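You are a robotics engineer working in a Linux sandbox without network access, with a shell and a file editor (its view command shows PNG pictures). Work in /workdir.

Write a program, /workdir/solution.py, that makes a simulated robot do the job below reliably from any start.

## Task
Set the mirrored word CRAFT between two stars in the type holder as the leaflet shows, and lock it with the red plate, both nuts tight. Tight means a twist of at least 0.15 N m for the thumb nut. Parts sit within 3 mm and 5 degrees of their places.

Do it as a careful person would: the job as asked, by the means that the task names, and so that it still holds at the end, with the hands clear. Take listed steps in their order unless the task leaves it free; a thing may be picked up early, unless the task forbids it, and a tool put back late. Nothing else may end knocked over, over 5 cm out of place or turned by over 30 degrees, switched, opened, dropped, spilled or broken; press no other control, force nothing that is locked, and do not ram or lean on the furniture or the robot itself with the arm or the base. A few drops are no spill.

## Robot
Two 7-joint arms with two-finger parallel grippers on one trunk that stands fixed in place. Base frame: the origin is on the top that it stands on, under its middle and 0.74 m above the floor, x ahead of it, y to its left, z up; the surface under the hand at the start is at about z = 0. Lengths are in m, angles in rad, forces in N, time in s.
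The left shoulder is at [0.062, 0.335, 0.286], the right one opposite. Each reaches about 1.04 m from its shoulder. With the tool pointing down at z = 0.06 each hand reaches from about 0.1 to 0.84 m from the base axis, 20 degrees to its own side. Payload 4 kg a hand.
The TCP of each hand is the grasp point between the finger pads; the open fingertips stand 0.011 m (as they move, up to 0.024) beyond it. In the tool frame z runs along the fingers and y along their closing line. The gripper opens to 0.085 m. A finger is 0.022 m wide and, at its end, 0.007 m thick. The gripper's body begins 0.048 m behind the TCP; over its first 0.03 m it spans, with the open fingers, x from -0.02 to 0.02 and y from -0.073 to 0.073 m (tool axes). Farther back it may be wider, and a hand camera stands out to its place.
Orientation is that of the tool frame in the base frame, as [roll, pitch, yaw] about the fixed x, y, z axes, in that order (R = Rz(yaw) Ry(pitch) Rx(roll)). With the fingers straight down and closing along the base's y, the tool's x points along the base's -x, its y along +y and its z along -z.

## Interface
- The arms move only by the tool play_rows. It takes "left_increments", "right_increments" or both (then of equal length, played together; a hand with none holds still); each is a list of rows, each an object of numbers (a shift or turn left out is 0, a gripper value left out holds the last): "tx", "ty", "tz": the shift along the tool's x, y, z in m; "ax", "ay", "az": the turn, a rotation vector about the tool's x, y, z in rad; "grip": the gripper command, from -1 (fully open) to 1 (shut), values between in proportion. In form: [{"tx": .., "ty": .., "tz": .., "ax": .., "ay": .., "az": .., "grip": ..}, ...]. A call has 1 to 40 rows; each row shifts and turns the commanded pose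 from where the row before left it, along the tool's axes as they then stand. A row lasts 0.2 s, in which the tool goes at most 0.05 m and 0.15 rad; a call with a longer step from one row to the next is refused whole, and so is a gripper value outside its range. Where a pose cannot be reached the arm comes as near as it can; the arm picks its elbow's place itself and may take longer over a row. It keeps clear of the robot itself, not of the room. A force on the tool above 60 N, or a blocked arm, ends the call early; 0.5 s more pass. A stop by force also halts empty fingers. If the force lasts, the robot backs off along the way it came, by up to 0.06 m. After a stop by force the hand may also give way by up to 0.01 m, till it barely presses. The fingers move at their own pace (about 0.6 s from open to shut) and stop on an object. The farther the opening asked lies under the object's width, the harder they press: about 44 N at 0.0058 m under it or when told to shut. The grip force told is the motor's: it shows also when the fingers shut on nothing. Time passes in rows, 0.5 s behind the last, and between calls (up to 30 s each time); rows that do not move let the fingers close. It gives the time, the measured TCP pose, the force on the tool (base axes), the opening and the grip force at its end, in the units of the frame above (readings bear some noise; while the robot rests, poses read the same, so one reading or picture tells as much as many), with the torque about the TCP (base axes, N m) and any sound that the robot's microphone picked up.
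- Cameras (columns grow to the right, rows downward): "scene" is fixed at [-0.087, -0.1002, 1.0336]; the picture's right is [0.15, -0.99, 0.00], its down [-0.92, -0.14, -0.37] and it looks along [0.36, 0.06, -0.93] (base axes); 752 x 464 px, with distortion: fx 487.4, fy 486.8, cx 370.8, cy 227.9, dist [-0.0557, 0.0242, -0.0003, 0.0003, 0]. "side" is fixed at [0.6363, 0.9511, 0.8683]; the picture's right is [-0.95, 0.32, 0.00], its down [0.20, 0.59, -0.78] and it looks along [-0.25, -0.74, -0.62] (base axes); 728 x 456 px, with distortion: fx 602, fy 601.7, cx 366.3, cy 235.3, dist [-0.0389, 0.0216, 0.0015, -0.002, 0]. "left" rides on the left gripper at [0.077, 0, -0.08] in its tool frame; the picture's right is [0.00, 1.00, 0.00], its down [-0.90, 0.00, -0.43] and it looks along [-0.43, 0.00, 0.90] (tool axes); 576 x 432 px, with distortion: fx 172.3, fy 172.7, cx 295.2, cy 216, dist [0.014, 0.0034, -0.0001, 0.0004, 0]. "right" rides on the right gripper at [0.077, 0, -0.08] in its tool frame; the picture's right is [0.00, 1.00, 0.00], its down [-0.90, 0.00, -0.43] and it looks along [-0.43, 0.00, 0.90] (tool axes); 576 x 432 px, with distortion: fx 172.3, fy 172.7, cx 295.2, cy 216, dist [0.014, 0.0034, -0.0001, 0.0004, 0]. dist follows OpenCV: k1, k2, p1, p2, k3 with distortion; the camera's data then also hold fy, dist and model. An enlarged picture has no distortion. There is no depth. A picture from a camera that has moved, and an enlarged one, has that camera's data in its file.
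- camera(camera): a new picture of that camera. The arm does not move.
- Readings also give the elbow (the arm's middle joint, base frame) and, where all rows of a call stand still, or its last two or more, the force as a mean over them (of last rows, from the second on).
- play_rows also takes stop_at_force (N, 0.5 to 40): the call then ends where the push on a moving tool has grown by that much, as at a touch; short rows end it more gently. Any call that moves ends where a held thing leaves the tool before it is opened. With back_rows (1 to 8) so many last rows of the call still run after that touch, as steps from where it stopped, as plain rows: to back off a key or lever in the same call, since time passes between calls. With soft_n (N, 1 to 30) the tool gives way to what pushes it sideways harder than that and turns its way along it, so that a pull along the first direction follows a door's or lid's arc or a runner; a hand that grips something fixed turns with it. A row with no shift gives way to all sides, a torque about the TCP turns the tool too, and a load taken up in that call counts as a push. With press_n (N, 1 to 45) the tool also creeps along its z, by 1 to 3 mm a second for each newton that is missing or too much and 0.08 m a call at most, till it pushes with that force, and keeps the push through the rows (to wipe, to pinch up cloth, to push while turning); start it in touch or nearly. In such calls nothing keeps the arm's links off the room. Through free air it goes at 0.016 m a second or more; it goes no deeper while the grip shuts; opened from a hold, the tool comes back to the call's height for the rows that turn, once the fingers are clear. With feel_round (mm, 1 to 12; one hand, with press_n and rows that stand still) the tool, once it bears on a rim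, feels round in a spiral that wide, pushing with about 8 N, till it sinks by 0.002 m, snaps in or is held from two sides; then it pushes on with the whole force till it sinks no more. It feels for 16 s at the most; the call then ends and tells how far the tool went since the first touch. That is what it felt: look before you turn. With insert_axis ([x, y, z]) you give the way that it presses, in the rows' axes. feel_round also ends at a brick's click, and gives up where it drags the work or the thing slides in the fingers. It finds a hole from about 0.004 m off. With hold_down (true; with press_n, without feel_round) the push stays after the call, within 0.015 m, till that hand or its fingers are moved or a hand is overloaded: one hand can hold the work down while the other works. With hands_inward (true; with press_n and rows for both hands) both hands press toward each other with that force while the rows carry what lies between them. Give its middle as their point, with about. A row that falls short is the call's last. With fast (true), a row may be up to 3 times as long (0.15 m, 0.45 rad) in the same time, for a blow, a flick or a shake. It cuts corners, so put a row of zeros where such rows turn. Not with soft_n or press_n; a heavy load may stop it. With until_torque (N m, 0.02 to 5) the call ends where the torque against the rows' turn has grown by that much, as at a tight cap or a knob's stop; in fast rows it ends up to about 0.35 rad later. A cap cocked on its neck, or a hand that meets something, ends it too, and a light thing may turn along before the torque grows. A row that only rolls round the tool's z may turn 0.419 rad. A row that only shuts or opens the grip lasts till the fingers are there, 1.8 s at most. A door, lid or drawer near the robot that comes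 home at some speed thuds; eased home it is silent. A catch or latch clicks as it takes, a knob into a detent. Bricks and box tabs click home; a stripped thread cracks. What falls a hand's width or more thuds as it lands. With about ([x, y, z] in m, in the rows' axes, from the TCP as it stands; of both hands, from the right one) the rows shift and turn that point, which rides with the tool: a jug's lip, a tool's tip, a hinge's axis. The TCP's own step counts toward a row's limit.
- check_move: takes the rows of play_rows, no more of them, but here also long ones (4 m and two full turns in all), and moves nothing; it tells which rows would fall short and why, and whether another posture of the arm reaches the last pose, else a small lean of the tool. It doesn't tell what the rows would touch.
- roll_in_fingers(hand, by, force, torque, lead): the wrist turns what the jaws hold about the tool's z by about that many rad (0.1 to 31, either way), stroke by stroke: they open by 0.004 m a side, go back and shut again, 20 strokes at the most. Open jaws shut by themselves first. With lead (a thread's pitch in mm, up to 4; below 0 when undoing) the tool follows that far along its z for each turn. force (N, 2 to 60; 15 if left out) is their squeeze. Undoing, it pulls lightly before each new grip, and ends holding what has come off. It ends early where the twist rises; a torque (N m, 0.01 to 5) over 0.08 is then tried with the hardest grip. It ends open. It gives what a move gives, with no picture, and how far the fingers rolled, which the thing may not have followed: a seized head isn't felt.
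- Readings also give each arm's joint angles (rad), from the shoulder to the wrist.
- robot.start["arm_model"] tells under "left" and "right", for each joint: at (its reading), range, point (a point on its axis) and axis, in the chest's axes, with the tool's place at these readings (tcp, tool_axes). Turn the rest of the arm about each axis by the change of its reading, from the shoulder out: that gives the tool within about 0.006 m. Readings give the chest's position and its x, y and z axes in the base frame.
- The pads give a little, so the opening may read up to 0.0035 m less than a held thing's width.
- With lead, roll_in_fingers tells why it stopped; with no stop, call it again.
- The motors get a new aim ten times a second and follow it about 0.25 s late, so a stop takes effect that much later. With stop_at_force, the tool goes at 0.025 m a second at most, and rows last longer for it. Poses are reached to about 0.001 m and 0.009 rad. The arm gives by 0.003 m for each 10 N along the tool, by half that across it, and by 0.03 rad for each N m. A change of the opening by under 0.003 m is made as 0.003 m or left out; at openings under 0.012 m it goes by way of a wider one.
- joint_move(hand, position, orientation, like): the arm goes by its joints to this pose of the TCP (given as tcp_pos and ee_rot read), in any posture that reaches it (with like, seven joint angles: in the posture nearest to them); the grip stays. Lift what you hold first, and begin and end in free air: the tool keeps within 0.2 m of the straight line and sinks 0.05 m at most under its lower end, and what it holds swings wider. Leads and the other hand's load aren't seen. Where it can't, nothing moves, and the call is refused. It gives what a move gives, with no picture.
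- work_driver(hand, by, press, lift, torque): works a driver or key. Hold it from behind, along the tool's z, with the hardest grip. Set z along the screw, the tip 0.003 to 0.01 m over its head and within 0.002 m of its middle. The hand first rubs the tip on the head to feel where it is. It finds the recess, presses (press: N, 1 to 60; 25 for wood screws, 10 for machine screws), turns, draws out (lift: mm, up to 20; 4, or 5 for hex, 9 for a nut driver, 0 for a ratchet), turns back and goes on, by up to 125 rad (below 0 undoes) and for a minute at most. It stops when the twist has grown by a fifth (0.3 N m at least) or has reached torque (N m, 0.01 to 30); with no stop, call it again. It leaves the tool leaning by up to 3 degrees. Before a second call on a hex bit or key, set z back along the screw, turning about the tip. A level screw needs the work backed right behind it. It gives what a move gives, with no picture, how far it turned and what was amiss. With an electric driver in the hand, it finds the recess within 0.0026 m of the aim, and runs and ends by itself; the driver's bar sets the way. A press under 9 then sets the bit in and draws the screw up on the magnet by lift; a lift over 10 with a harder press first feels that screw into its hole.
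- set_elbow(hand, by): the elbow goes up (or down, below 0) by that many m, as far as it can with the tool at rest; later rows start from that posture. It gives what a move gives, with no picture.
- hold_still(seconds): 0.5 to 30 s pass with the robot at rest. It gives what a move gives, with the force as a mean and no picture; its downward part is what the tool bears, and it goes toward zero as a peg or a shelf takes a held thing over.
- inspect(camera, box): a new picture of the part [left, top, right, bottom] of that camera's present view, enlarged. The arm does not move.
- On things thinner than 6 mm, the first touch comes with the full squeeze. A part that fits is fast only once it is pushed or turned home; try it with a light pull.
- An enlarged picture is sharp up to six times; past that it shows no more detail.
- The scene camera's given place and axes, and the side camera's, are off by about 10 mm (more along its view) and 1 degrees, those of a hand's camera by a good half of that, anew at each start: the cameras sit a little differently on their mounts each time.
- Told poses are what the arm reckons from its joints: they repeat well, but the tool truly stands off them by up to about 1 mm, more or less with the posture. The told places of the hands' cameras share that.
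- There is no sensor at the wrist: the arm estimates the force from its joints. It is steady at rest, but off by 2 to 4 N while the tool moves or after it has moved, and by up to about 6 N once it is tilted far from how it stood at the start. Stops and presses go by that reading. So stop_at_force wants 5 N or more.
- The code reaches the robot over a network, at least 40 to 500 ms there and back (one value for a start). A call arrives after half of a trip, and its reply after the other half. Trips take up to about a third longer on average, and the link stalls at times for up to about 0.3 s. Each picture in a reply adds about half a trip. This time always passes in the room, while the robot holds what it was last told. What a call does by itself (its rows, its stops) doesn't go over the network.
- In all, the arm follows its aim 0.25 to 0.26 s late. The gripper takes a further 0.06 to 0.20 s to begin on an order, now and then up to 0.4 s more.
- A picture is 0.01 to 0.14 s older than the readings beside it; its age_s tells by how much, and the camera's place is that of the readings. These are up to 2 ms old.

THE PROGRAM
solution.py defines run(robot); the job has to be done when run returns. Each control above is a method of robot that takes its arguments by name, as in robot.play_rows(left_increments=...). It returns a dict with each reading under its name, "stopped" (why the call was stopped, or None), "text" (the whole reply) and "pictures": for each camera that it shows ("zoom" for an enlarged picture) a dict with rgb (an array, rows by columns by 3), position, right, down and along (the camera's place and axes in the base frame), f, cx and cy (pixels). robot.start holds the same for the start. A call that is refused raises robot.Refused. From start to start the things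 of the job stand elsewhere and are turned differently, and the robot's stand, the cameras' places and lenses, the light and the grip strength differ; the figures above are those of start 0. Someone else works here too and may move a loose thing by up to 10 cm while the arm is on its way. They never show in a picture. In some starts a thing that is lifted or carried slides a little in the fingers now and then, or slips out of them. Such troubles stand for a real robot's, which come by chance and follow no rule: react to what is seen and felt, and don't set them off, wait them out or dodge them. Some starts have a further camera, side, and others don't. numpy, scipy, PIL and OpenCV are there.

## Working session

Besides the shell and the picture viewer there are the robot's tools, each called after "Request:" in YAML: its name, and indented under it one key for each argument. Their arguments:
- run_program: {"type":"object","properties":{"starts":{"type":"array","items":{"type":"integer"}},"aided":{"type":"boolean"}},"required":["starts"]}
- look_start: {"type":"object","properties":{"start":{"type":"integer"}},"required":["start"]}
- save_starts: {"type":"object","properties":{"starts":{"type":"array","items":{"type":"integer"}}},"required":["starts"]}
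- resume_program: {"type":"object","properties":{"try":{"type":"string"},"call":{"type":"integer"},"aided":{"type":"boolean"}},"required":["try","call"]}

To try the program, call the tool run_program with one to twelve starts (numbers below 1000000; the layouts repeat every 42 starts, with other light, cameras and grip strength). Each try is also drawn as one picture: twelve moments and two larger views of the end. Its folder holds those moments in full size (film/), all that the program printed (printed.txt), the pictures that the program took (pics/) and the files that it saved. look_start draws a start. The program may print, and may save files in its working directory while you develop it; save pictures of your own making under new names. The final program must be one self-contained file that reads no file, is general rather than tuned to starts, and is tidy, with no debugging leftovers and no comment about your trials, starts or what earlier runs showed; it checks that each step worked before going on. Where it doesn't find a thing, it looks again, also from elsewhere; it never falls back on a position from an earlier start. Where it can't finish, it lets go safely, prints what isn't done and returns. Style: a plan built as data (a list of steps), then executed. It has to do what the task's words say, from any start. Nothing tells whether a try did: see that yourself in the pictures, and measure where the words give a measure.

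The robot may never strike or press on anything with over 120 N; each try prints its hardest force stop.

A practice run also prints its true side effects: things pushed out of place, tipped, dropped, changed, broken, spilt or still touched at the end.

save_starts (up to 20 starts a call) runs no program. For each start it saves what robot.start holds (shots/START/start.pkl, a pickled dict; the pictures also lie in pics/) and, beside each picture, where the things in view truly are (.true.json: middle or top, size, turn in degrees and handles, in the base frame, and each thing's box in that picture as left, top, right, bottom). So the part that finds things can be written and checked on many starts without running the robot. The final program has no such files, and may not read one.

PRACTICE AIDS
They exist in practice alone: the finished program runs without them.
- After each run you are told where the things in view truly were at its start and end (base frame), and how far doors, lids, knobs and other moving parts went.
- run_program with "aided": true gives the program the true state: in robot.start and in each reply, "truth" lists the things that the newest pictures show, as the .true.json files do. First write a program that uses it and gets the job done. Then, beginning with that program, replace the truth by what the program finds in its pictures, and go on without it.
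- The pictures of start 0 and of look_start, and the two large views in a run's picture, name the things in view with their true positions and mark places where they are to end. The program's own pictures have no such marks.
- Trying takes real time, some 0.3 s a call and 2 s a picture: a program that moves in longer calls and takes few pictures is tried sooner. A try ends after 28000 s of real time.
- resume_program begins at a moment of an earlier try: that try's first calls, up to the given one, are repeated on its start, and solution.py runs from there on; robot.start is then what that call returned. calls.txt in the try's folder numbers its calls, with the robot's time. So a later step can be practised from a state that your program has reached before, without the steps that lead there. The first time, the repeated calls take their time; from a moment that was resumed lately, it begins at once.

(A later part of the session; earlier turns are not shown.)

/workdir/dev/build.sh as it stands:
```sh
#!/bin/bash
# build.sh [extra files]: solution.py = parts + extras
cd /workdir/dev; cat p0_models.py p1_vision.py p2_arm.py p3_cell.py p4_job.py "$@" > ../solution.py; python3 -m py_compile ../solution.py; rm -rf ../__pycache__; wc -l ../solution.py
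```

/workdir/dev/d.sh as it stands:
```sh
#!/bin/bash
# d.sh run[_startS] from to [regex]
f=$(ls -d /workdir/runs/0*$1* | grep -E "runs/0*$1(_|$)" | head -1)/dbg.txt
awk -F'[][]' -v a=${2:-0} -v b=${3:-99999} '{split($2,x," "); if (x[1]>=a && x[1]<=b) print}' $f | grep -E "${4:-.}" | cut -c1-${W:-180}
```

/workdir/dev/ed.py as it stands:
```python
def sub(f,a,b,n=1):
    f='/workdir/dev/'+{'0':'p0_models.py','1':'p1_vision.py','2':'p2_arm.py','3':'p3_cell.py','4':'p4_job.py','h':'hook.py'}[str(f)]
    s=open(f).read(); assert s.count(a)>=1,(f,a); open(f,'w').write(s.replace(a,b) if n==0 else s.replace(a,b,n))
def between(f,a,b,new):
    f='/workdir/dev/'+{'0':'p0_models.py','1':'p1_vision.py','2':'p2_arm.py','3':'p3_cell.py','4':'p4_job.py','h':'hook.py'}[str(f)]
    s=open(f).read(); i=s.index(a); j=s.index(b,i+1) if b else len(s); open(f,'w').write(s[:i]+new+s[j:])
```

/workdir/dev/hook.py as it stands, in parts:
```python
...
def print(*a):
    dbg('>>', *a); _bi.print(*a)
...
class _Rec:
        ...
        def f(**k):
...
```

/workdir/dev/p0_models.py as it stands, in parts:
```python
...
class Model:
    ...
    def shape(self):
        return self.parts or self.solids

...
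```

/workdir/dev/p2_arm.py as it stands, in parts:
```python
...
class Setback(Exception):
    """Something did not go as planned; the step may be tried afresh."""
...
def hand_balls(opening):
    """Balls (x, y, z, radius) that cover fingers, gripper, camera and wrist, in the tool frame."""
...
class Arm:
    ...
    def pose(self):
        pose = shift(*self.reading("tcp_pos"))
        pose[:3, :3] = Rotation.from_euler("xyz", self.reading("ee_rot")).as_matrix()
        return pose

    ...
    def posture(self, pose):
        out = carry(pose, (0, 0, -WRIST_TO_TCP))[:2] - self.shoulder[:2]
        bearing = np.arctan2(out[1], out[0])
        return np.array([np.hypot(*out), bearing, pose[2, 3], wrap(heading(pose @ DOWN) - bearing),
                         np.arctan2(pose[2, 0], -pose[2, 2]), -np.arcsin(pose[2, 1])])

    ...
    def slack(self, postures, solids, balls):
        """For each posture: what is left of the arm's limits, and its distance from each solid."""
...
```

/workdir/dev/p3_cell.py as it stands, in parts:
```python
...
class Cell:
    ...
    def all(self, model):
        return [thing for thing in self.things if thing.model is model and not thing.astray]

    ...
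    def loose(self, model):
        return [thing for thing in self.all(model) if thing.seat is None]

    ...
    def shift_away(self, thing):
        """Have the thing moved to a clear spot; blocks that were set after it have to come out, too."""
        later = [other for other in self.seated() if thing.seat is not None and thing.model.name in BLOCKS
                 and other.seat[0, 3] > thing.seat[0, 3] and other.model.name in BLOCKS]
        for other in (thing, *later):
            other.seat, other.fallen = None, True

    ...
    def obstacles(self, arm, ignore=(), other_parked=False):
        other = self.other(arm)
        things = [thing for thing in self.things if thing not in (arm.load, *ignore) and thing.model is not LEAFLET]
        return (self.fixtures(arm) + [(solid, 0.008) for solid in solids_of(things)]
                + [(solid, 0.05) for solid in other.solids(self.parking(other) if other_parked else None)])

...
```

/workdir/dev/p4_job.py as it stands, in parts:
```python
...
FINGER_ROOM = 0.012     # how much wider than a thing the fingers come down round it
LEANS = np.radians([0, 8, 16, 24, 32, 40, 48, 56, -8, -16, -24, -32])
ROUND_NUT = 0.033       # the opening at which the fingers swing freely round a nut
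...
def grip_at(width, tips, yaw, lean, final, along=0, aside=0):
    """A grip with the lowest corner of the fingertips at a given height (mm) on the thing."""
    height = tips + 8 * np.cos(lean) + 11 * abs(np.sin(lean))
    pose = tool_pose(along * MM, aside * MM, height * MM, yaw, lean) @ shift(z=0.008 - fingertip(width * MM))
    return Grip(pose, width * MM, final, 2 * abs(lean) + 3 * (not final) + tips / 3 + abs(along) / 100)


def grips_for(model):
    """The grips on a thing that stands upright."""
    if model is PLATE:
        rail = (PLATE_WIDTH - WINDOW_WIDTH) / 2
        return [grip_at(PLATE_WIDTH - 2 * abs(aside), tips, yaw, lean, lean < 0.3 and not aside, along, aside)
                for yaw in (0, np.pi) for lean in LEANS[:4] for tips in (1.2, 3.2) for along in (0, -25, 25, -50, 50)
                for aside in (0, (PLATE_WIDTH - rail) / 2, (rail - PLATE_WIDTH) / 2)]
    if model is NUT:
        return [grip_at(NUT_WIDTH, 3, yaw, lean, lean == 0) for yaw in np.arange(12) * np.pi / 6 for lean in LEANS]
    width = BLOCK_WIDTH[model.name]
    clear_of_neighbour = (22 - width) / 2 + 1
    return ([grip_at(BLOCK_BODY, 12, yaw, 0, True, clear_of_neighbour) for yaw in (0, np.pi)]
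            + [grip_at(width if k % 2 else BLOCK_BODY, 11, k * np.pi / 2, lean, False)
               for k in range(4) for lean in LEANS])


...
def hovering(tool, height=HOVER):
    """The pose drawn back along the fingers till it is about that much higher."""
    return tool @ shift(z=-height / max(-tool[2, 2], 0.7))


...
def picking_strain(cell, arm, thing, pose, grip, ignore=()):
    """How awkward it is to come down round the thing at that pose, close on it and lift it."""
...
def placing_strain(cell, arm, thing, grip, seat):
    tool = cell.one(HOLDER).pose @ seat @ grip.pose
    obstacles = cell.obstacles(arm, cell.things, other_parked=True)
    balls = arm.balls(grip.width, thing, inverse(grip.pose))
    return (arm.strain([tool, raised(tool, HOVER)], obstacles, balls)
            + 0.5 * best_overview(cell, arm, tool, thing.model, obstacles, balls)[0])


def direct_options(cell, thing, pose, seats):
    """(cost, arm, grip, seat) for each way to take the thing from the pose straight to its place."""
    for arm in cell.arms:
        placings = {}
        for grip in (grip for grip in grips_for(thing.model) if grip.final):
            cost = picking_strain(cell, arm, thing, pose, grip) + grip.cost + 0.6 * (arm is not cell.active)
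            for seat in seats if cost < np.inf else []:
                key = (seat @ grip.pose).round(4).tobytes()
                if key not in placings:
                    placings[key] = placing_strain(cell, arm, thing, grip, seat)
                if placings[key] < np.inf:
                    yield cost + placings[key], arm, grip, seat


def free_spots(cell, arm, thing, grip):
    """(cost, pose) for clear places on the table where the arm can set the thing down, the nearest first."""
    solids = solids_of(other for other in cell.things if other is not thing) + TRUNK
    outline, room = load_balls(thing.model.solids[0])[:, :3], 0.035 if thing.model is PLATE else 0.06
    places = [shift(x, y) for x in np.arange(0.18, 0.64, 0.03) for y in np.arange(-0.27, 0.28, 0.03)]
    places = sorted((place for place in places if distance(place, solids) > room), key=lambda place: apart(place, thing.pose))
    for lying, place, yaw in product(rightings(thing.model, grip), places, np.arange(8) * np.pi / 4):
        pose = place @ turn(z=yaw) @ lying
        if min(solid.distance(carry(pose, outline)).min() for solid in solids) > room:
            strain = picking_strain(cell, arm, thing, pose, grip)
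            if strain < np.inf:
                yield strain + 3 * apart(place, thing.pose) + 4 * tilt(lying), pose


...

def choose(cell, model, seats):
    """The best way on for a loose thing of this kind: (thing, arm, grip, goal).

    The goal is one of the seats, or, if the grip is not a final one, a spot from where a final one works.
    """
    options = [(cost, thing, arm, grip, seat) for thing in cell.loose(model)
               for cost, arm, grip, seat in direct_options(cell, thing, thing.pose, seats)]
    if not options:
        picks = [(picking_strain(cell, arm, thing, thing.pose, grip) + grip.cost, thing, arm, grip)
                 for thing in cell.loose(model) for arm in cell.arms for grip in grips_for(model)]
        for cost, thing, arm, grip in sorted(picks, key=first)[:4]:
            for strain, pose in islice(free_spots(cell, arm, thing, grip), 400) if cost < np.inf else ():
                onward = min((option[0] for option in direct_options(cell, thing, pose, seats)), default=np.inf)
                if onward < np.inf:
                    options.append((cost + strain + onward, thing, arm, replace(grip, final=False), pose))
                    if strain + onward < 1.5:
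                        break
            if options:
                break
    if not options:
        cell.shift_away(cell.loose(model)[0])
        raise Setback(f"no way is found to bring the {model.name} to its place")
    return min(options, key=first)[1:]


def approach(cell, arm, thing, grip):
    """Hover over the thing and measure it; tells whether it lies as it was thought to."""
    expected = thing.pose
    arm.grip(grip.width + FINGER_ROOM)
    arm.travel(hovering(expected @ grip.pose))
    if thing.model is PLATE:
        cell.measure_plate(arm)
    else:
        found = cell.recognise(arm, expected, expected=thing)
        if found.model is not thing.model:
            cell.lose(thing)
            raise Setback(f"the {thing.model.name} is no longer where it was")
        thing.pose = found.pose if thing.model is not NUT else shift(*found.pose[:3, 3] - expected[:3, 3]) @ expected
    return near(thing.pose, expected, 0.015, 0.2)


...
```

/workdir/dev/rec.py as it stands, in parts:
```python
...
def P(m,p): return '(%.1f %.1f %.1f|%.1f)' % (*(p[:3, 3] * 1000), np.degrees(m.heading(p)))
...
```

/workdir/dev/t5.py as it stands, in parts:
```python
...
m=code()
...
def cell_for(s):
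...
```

Request:
run_program:
  starts: [16]

```text
start 16: the program ran to its end; ended at 931 s after 531 calls; force stops 0; side effects: none; picture: runs/038_start16/film.png
truly, at the start (base frame, m): type holder middle [0.697, 0.033, 0.019], turned 6.0 degrees; star type block middle [0.539, -0.044, 0.014], turned 75.0 degrees; letter t type block middle [0.321, 0.035, 0.014], turned -75.0 degrees; letter f type block middle [0.369, 0.175, 0.014], turned -166.0 degrees; letter a type block middle [0.419, 0.107, 0.014], turned 34.0 degrees; letter r type block middle [0.444, -0.015, 0.014], turned -173.0 degrees; letter c type block middle [0.316, -0.146, 0.014], turned -153.0 degrees; star type block middle [0.545, -0.127, 0.014], turned 86.0 degrees; keeper plate middle [0.74, 0.142, 0.015], turned 4.0 degrees; thumb nut middle [0.608, -0.085, 0.006], turned 97.0 degrees; thumb nut middle [0.925, -0.005, 0.006], turned -14.0 degrees; leaflet middle [0.601, 0.342, 0.133], turned 4.0 degrees; letter k type block middle [0.39, 0.02, 0.014], turned -3.0 degrees; letter l type block middle [0.33, 0.09, 0.014], turned 3.0 degrees; plate rest middle [0.74, 0.142, 0.006], turned 4.0 degrees
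truly, at the end (base frame, m): type holder middle [0.669, 0.048, 0.019], turned 6.0 degrees; star type block middle [0.551, 0.036, 0.026], turned 6.0 degrees; letter t type block middle [0.568, 0.039, 0.026], turned 6.0 degrees; letter f type block middle [0.586, 0.04, 0.026], turned 6.0 degrees; letter a type block middle [0.605, 0.042, 0.026], turned 6.0 degrees; letter r type block middle [0.626, 0.044, 0.026], turned 6.0 degrees; letter c type block middle [0.646, 0.046, 0.026], turned 6.0 degrees; star type block middle [0.665, 0.048, 0.026], turned 6.0 degrees; keeper plate middle [0.608, 0.042, 0.023], turned 6.0 degrees; thumb nut middle [0.507, 0.032, 0.032], turned 91.0 degrees; thumb nut middle [0.71, 0.053, 0.032], turned 38.0 degrees; leaflet middle [0.601, 0.342, 0.133], turned 4.0 degrees; letter l type block middle [0.33, 0.09, 0.014], turned 3.0 degrees
Done: find the leaflet
Done: find the parts
Done: draw the holder within reach
Done: set block 1, *
Done: set block 2, T
Done: set block 3, F
Done: set block 4, A
Done: set block 5, R
Done: set block 6, C
Done: set block 7, *
Done: lay the plate on
Done: put a nut on the stud at the free end
Done: tighten the nut at the free end
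Done: put a nut on the stud at the handle
Done: tighten the nut at the handle
Done: take the hands away
real time 897, sim 931, calls 531, pictures 120
```

```bash
cd /workdir/dev && mkdir -p bak/038 && cp p*.py bak/038/ && W=170 ./d.sh 38 0 9999 'choose|ROLL|SOUND|REFUSED|check ' | cut -c1-150; cat > t25.py <<'E'
from t5 import *
c=cell_for(20)
for t in c.things: print(t.model.name,P(m,t.pose))
E
python3 t25.py
```

```text
[ 62  31  95.8] choose * (539.7 -42.6 0.0|75.4) left final True q [ 0.61 -0.65  0.04  1.97  0.   -0.  ] goal (-57.0 0.0 12.0|-0.0) 
[ 92  39 132.6] choose T (321.6 36.0 0.0|-74.7) left final True q [ 0.4  -0.85  0.04 -0.46  0.   -0.  ] goal (-40.0 0.0 12.0|-0.0) 
[118  47 167.2] choose F (369.6 175.7 0.0|-166.3) right final True q [ 0.59  1.03  0.04  2.35  0.   -0.  ] goal (-22.5 0.0 12.0|-0.0) 
[162  60 229.9] choose A (419.5 107.4 0.0|34.1) right final True q [ 0.57  0.88  0.04 -0.29  0.   -0.  ] goal (-3.0 0.0 12.0|-0.0) 
[189  68 261.9] choose R (444.5 -14.3 0.0|-172.8) left final True q [ 0.51 -0.73  0.04 -2.28  0.   -0.  ] goal (18.0 0.0 12.0|-0.0) 
[220  76 312.8] choose C (316.5 -145.1 0.0|-152.8) left final True q [ 0.54 -1.08  0.04 -1.59  0.   -0.  ] goal (37.5 0.0 12.0|-0.0) 
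[251  84 357.8] choose * (545.4 -125.4 0.0|85.5) left final True q [ 0.66 -0.75  0.04  2.24  0.   -0.  ] goal (56.0 0.0 12.0|-0.0) 
[277  92 393.4] choose plate (746.0 140.2 12.0|-174.9) left final True q [ 0.67 -0.29  0.04  0.38  0.14 -0.  ] goal (0.0 0.0 20.0|180.0) 
[307 103 430.2] choose nut (608.5 -83.9 0.0|-0.0) left final True q [ 0.69 -0.65  0.03  0.65  0.   -0.  ] goal (-102.0 0.0 28.0|-0.0) 
[399 111 604.4] ROLL {'hand': 'left', 'by': np.float64(2.4179938779914942), 'torque': 0.16, 'lead': 1.0} 2.409 2
[401 111 619.4] ROLL {'hand': 'left', 'by': np.float64(2.4179938779914942), 'torque': 0.16, 'lead': 1.0} 0.192 2
[409 111 632.9] choose nut (926.4 -4.0 0.0|-0.0) right final False q [ 0.72  0.31  0.03  0.21  0.7  -0.  ] goal (570.0 150.0 0.1|-30.0) (61.0s)
[427 112 701.1] choose nut (570.0 150.3 0.0|-30.1) left final True q [ 0.54 -0.34  0.03 -0.19  0.   -0.  ] goal (102.0 0.0 28.0|60.0) 
[519 120 897.6] ROLL {'hand': 'left', 'by': np.float64(2.4179938779914942), 'torque': 0.16, 'lead': 1.0} 2.409 2
[521 120 913.1] ROLL {'hand': 'left', 'by': np.float64(2.4179938779914942), 'torque': 0.16, 'lead': 1.0} 0.035 2
holder (287.9 146.5 0.0|-89.0)
* (139.0 7.0 0.0|123.0)
T (395.0 470.0 0.0|88.0)
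F (128.0 126.0 0.0|-78.0)
A (437.0 271.0 0.0|121.0)
R (421.0 177.0 0.0|58.0)
C (439.0 124.0 0.0|-65.0)
* (364.0 258.0 0.0|34.0)
plate (409.0 -96.0 12.0|-75.0)
plate rest (409.0 -96.0 0.0|-75.0)
nut (76.0 27.0 0.0|-0.0)
nut (222.0 -32.0 0.0|-0.0)
leaflet (593.4 235.2 0.0|-79.0)
L (340.0 370.0 0.0|-87.0)
K (270.0 310.0 0.0|-93.0)
```

Request:
look_start:
  start: 20

```text
time: 0.0
left_tcp_pos: [0.5466, 0.5288, 0.2396]
left_ee_rot: [-3.141, -0.002, -3.14]
left_wrist_force: [0.0, 0.0, 0.0]
left_wrist_torque: [0.0, 0.0, 0.0]
left_grip_width: 0.0853
left_finger_force: 0.2
left_joint angles: [0.065, 0.658, 0.836, 1.325, -0.48, 1.365, -2.381]
left_elbow: [0.3211, 0.3211, 0.6158]
right_tcp_pos: [0.3751, 0.0166, 0.286]
right_ee_rot: [3.14, 0.0, -3.14]
right_wrist_force: [0.0, 0.0, 0.0]
right_wrist_torque: [0.0, 0.0, 0.0]
right_grip_width: 0.0853
right_finger_force: 0.0
right_joint angles: [0.838, 0.4, 0.012, 1.421, -0.005, 1.319, 2.32]
right_elbow: [0.1741, -0.2121, 0.673]
chest position: [0.0, -0.0, 0.2858]
chest axes: [[1.0, 0.0004, 0.0], [-0.0004, 1.0, 0.0], [0.0, 0.0, 1.0]]
pictures: runs/039_start20/pics/000_scene.png, runs/039_start20/pics/000_right.png, runs/039_start20/pics/000_left.png, runs/039_start20/pics/000_side.png
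```

```bash
cd /workdir && python3 - <<'E'
import cv2, numpy as np
a=cv2.imread('shots/20/pics/000_right.png'); b=cv2.imread('shots/20/pics/000_scene.png'); c=cv2.imread('shots/20/pics/000_side.png') 
print(a.shape,b.shape,None if c is None else c.shape)
ims=[cv2.resize(x,(760,int(760*x.shape[0]/x.shape[1]))) for x in (a,b,c) if x is not None]
l=ims[0]; r=np.vstack(ims[1:]); h=max(len(l),len(r)); f=lambda x:np.vstack([x,np.zeros((h-len(x),760,3),np.uint8)])
cv2.imwrite('v/a.png',np.hstack([f(l),f(r)]))
E
```

```text
(432, 576, 3) (464, 752, 3) (456, 728, 3)
```

View /workdir/v/a.png

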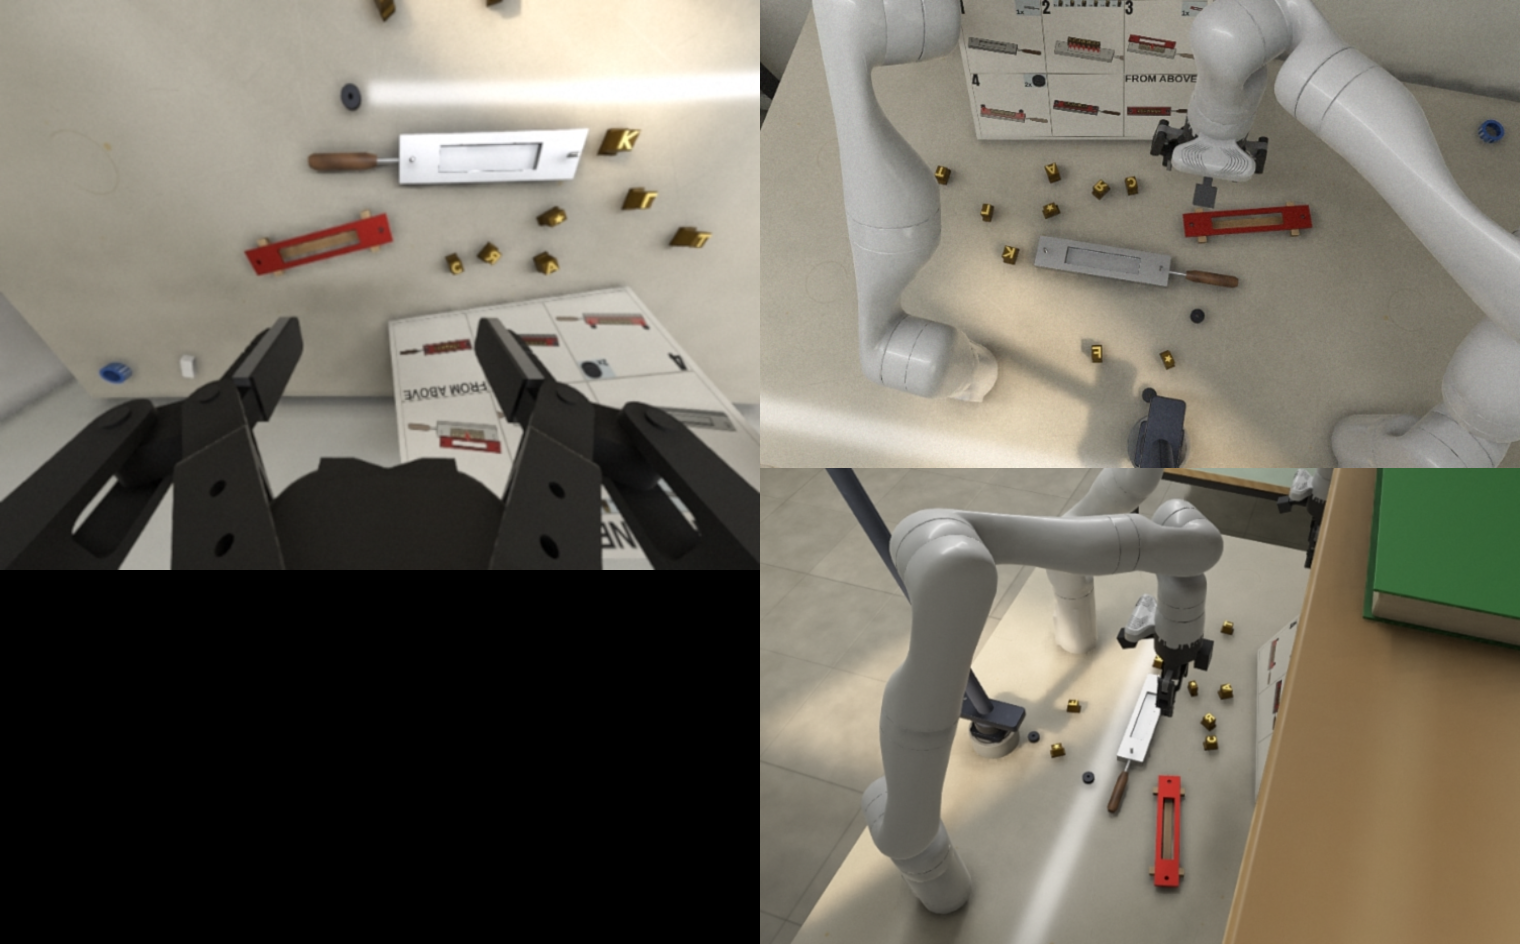

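```bash
cd /workdir/dev && cat > t26.py <<'E'
from t5 import *
from itertools import product
c=cell_for(20); c.things=[t for t in c.things if t.model.name not in 'TFARC*']; th=min(c.all(m.NUT),key=lambda t:t.pose[0,3])
res=[]
for arm in c.arms:
    ob=c.obstacles(arm,[th],other_parked=True); solids,berths=zip(*ob)
    for yaw,lean,off in product(np.arange(24)*15,(-40,-32,-24,-16,0,16,24,32,40,48,56,64,70),(0,)):
        g=m.grip_at(24,2,np.radians(yaw),np.radians(lean),False)
        tool=th.pose@g.pose
        q=np.array([arm.posture(m.hovering(tool,h)) for h in (0,0.0125,0.025,0.05)])
        lim,gap=arm.slack(q,solids+(m.TABLE_TOP,),m.hand_balls(0.036))
        res.append((min(lim.min(),gap[:,:-1].min()),arm.side,yaw,lean,np.round(q[0],2),'lim',lim.min(0).argmin(),round(lim.min(),3),'solid',gap[:,:-1].min(0).argmin(),np.round(gap[:,:-1].min(1)*1e3,0),'table',round(gap[0,-1]*1e3),m.picking_strain(c,arm,th,th.pose,g)))
for r in sorted(res,key=lambda r:-r[0])[:24]: print('%.1f'%(r[0]*1e3),*r[1:])
E
python3 t26.py
```

```text
7.6 right 60 -40 [ 0.55  1.35  0.03 -0.3  -0.7  -0.  ] lim 5 0.125 solid 1 [ 8. 18. 23. 32.] table 4 1.3900785776637652
2.4 right 45 -40 [ 0.53  1.26  0.03 -0.47 -0.7  -0.  ] lim 5 0.134 solid 1 [ 2. 14. 21. 30.] table 4 inf
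-2.3 left 30 -40 [ 0.28 -0.79  0.03  1.31 -0.7  -0.  ] lim 0 0.026 solid 1 [-2. 10. 20. 29.] table 4 inf
-2.3 right 30 -40 [ 0.5   1.17  0.03 -0.64 -0.7  -0.  ] lim 5 0.143 solid 1 [-2. 10. 20. 29.] table 4 inf
-2.4 right 75 -32 [ 0.53  1.46  0.03 -0.15 -0.56 -0.  ] lim 5 0.114 solid 1 [-2. 10. 16. 15.] table 4 inf
-4.2 right 60 -32 [ 0.52  1.37  0.03 -0.32 -0.56 -0.  ] lim 5 0.123 solid 1 [-4.  6. 13. 22.] table 4 inf
-5.8 right 15 -40 [ 0.47  1.08  0.03 -0.82 -0.7  -0.  ] lim 5 0.152 solid 1 [-6.  8. 18. 28.] table 4 inf
-5.8 left 15 -40 [ 0.33 -0.85  0.03  1.11 -0.7  -0.  ] lim 0 0.077 solid 1 [-6.  8. 18. 28.] table 4 inf
-6.7 left 0 -40 [ 0.38 -0.93  0.03  0.93 -0.7  -0.  ] lim 0 0.123 solid 1 [-7.  7. 13. 24.] table 4 inf
-6.7 right 0 -40 [ 0.42  1.01  0.03 -1.01 -0.7  -0.  ] lim 5 0.159 solid 1 [-7.  7. 13. 24.] table 4 inf
-6.9 right 45 -32 [ 0.5   1.29  0.03 -0.51 -0.56 -0.  ] lim 5 0.131 solid 1 [-7.  1.  9. 19.] table 4 inf
-7.0 right 210 40 [ 0.5   1.17  0.03  2.5   0.7  -0.  ] lim 4 -0.005 solid 1 [-7.  6. 20. 29.] table 4 inf
-7.1 right 195 40 [ 0.47  1.08  0.03  2.32  0.7  -0.  ] lim 4 -0.002 solid 1 [-7.  6. 18. 28.] table 4 inf
-7.1 right 180 40 [ 0.42  1.01  0.03  2.13  0.7  -0.  ] lim 4 -0.003 solid 1 [-7.  5. 13. 24.] table 4 inf
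-7.5 right 90 -32 [ 0.53  1.54  0.03  0.03 -0.56 -0.  ] lim 5 0.106 solid 23 [-3.  4.  3. -7.] table 4 inf
-7.6 right 210 48 [ 0.53  1.13  0.03  2.54  0.84 -0.  ] lim 4 -0.008 solid 1 [-6.  9. 26. 37.] table 4 inf
-7.9 left 345 -40 [ 0.42 -1.02  0.03  0.76 -0.7  -0.  ] lim 5 0.158 solid 1 [-8.  5.  6. 17.] table 4 inf
-7.9 right 345 -40 [ 0.37  0.95  0.03 -1.21 -0.7  -0.  ] lim 0 0.119 solid 1 [-8.  5.  6. 17.] table 4 inf
-8.0 right 195 48 [ 0.49  1.03  0.03  2.37  0.84 -0.  ] lim 4 -0.006 solid 1 [-8.  7. 25. 36.] table 4 inf
-8.8 right 225 32 [ 0.5   1.29  0.03  2.64  0.56 -0.  ] lim 4 -0.009 solid 1 [-8.  1.  9. 19.] table 4 inf
-8.9 right 195 56 [ 0.51  1.    0.02  2.41  0.98 -0.  ] lim 4 -0.009 solid 1 [-2. 15. 33. 38.] table 4 inf
-9.1 right 210 56 [ 0.55  1.1   0.02  2.56  0.98 -0.  ] lim 4 -0.009 solid 1 [ 1. 18. 35. 44.] table 4 inf
-9.4 right 180 48 [ 0.44  0.95  0.03  2.2   0.84 -0.  ] lim 4 -0.009 solid 1 [-9.  7. 24. 34.] table 4 inf
-9.7 right 210 70 [ 0.58  1.07  0.02  2.6   1.22 -0.  ] lim 4 -0.01 solid 9 [21. 21. 25.  3.] table -13 inf
```

```bash
cd /workdir/dev && python3 - <<'E'
from ed import *
sub(4,"56, -8, -16, -24, -32])","56, -8, -16, -24, -32, -40])")
sub(4,"lean == 0) for yaw in np.arange(12) * np.pi / 6 for lean in LEANS]","lean == 0) for yaw in np.arange(24) * np.pi / 12 for lean in LEANS]")
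sub(4,"if strain + onward < 1.5:","if strain + onward < 1.5 or len(options) > 30:")
E
python3 t5.py 20 16 3 18; ./build.sh hook.py
```

```text
20 *:r T:l(0.5,1.7) F:r A:r R:r(0.0,1.3) C:r *:r[-24]>r plate:r nut:r nut:r[-40]>r 14s
16 *:l T:l F:r A:r R:l C:l *:l plate:l nut:l nut:FAIL 462s
3 *:r T:r F:r A:l[-24]>r R:r[-40]>r C:r *:l[-40]>r plate:r nut:r nut:l 6s
18 *:r T:l F:l[-15]>r A:r R:r(1.3,0.0) C:l[-40]>r *:r[-8]>r plate:r nut:l nut:l(1.2,0.0) 6s
2190 ../solution.py
```

```bash
cd /workdir/dev && python3 - <<'E'
from ed import *
between(4,'def direct_options','def free_spots','''def placings(cell, thing, seats):
    """(cost, arm, grip, seat) for each arm and final grip with which the thing can be brought to one of the seats."""
    for arm in cell.arms:
        strains = {}
        for grip in (grip for grip in grips_for(thing.model) if grip.final):
            tools = [tuple((seat @ grip.pose).round(4).flat) for seat in seats]
            strains.update((tool, placing_strain(cell, arm, thing, grip, seat))
                           for tool, seat in zip(tools, seats) if tool not in strains)
            strain, seat = min(zip(map(strains.get, tools), seats), key=first)
            if strain < np.inf:
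                yield strain + grip.cost + 0.6 * (arm is not cell.active), arm, grip, seat


''')
between(4,'def choose','def approach','''def choose(cell, model, seats):
    """The best way on for a loose thing of this kind: (thing, arm, grip, goal).

    The goal is one of the seats, or, if the grip is not a final one, a spot from where a final one works.
    """
    def direct(thing, pose):
        return min(((cost + picking_strain(cell, arm, thing, pose, grip), thing, arm, grip, seat)
                    for cost, arm, grip, seat in finals), key=first)

    def by_way_of_spot(cost, thing, arm, grip):
        spots = islice(free_spots(cell, arm, thing, grip), 400) if cost < np.inf else ()
        ways = ((cost + strain + direct(thing, pose)[0], thing, arm, replace(grip, final=False), pose)
                for strain, pose in spots)
        return min(islice((way for way in ways if way[0] < np.inf), 30), key=first, default=(np.inf,))

    things = cell.loose(model)
    finals = list(placings(cell, things[0], seats))
    if not finals:
        raise Setback(f"no hand can reach the place of the {model.name}")
    best = min((direct(thing, thing.pose) for thing in things), key=first)
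    if best[0] == np.inf:
        picks = sorted(((picking_strain(cell, arm, thing, thing.pose, grip) + grip.cost, thing, arm, grip)
                        for thing in things for arm in cell.arms for grip in grips_for(model)), key=first)
        best = next((way for way in (by_way_of_spot(*pick) for pick in picks[:4]) if way[0] < np.inf), best)
    if best[0] == np.inf:
        cell.shift_away(things[0])
        raise Setback(f"no way is found to bring the {model.name} to its place")
    return best[1:]


''')
E
grep -n direct_options p*.py; python3 t5.py 20 16 3 18 0 5 26; ./build.sh hook.py
```

```text
20 *:r T:l(0.5,1.7) F:r A:r R:r(0.0,1.3) C:r *:r[-24]>r plate:r nut:r nut:r[-40]>r 10s
16 *:l T:l F:r A:r R:l C:l *:l plate:l nut:l nut:FAIL 1s
3 *:r T:r F:r A:l[-24]>r R:r[-40]>r C:r *:l[-40]>r plate:r nut:r nut:l 5s
18 *:r T:l F:l[-15]>r A:r R:r(1.3,0.0) C:l[-40]>r *:r[-8]>r plate:r nut:l nut:l(1.2,0.0) 5s
0 *:r T:r F:r(0.3,1.2) A:l R:l C:l *:l plate:l nut:l nut:l 2s
5 *:l T:r F:r[24]>r A:l[15]>l R:l C:l *:l plate:l nut:l nut:r 4s
26 *:l T:l[15]>l F:l A:l R:r C:l *:l plate:l nut:r nut:r 3s
2194 ../solution.py
```

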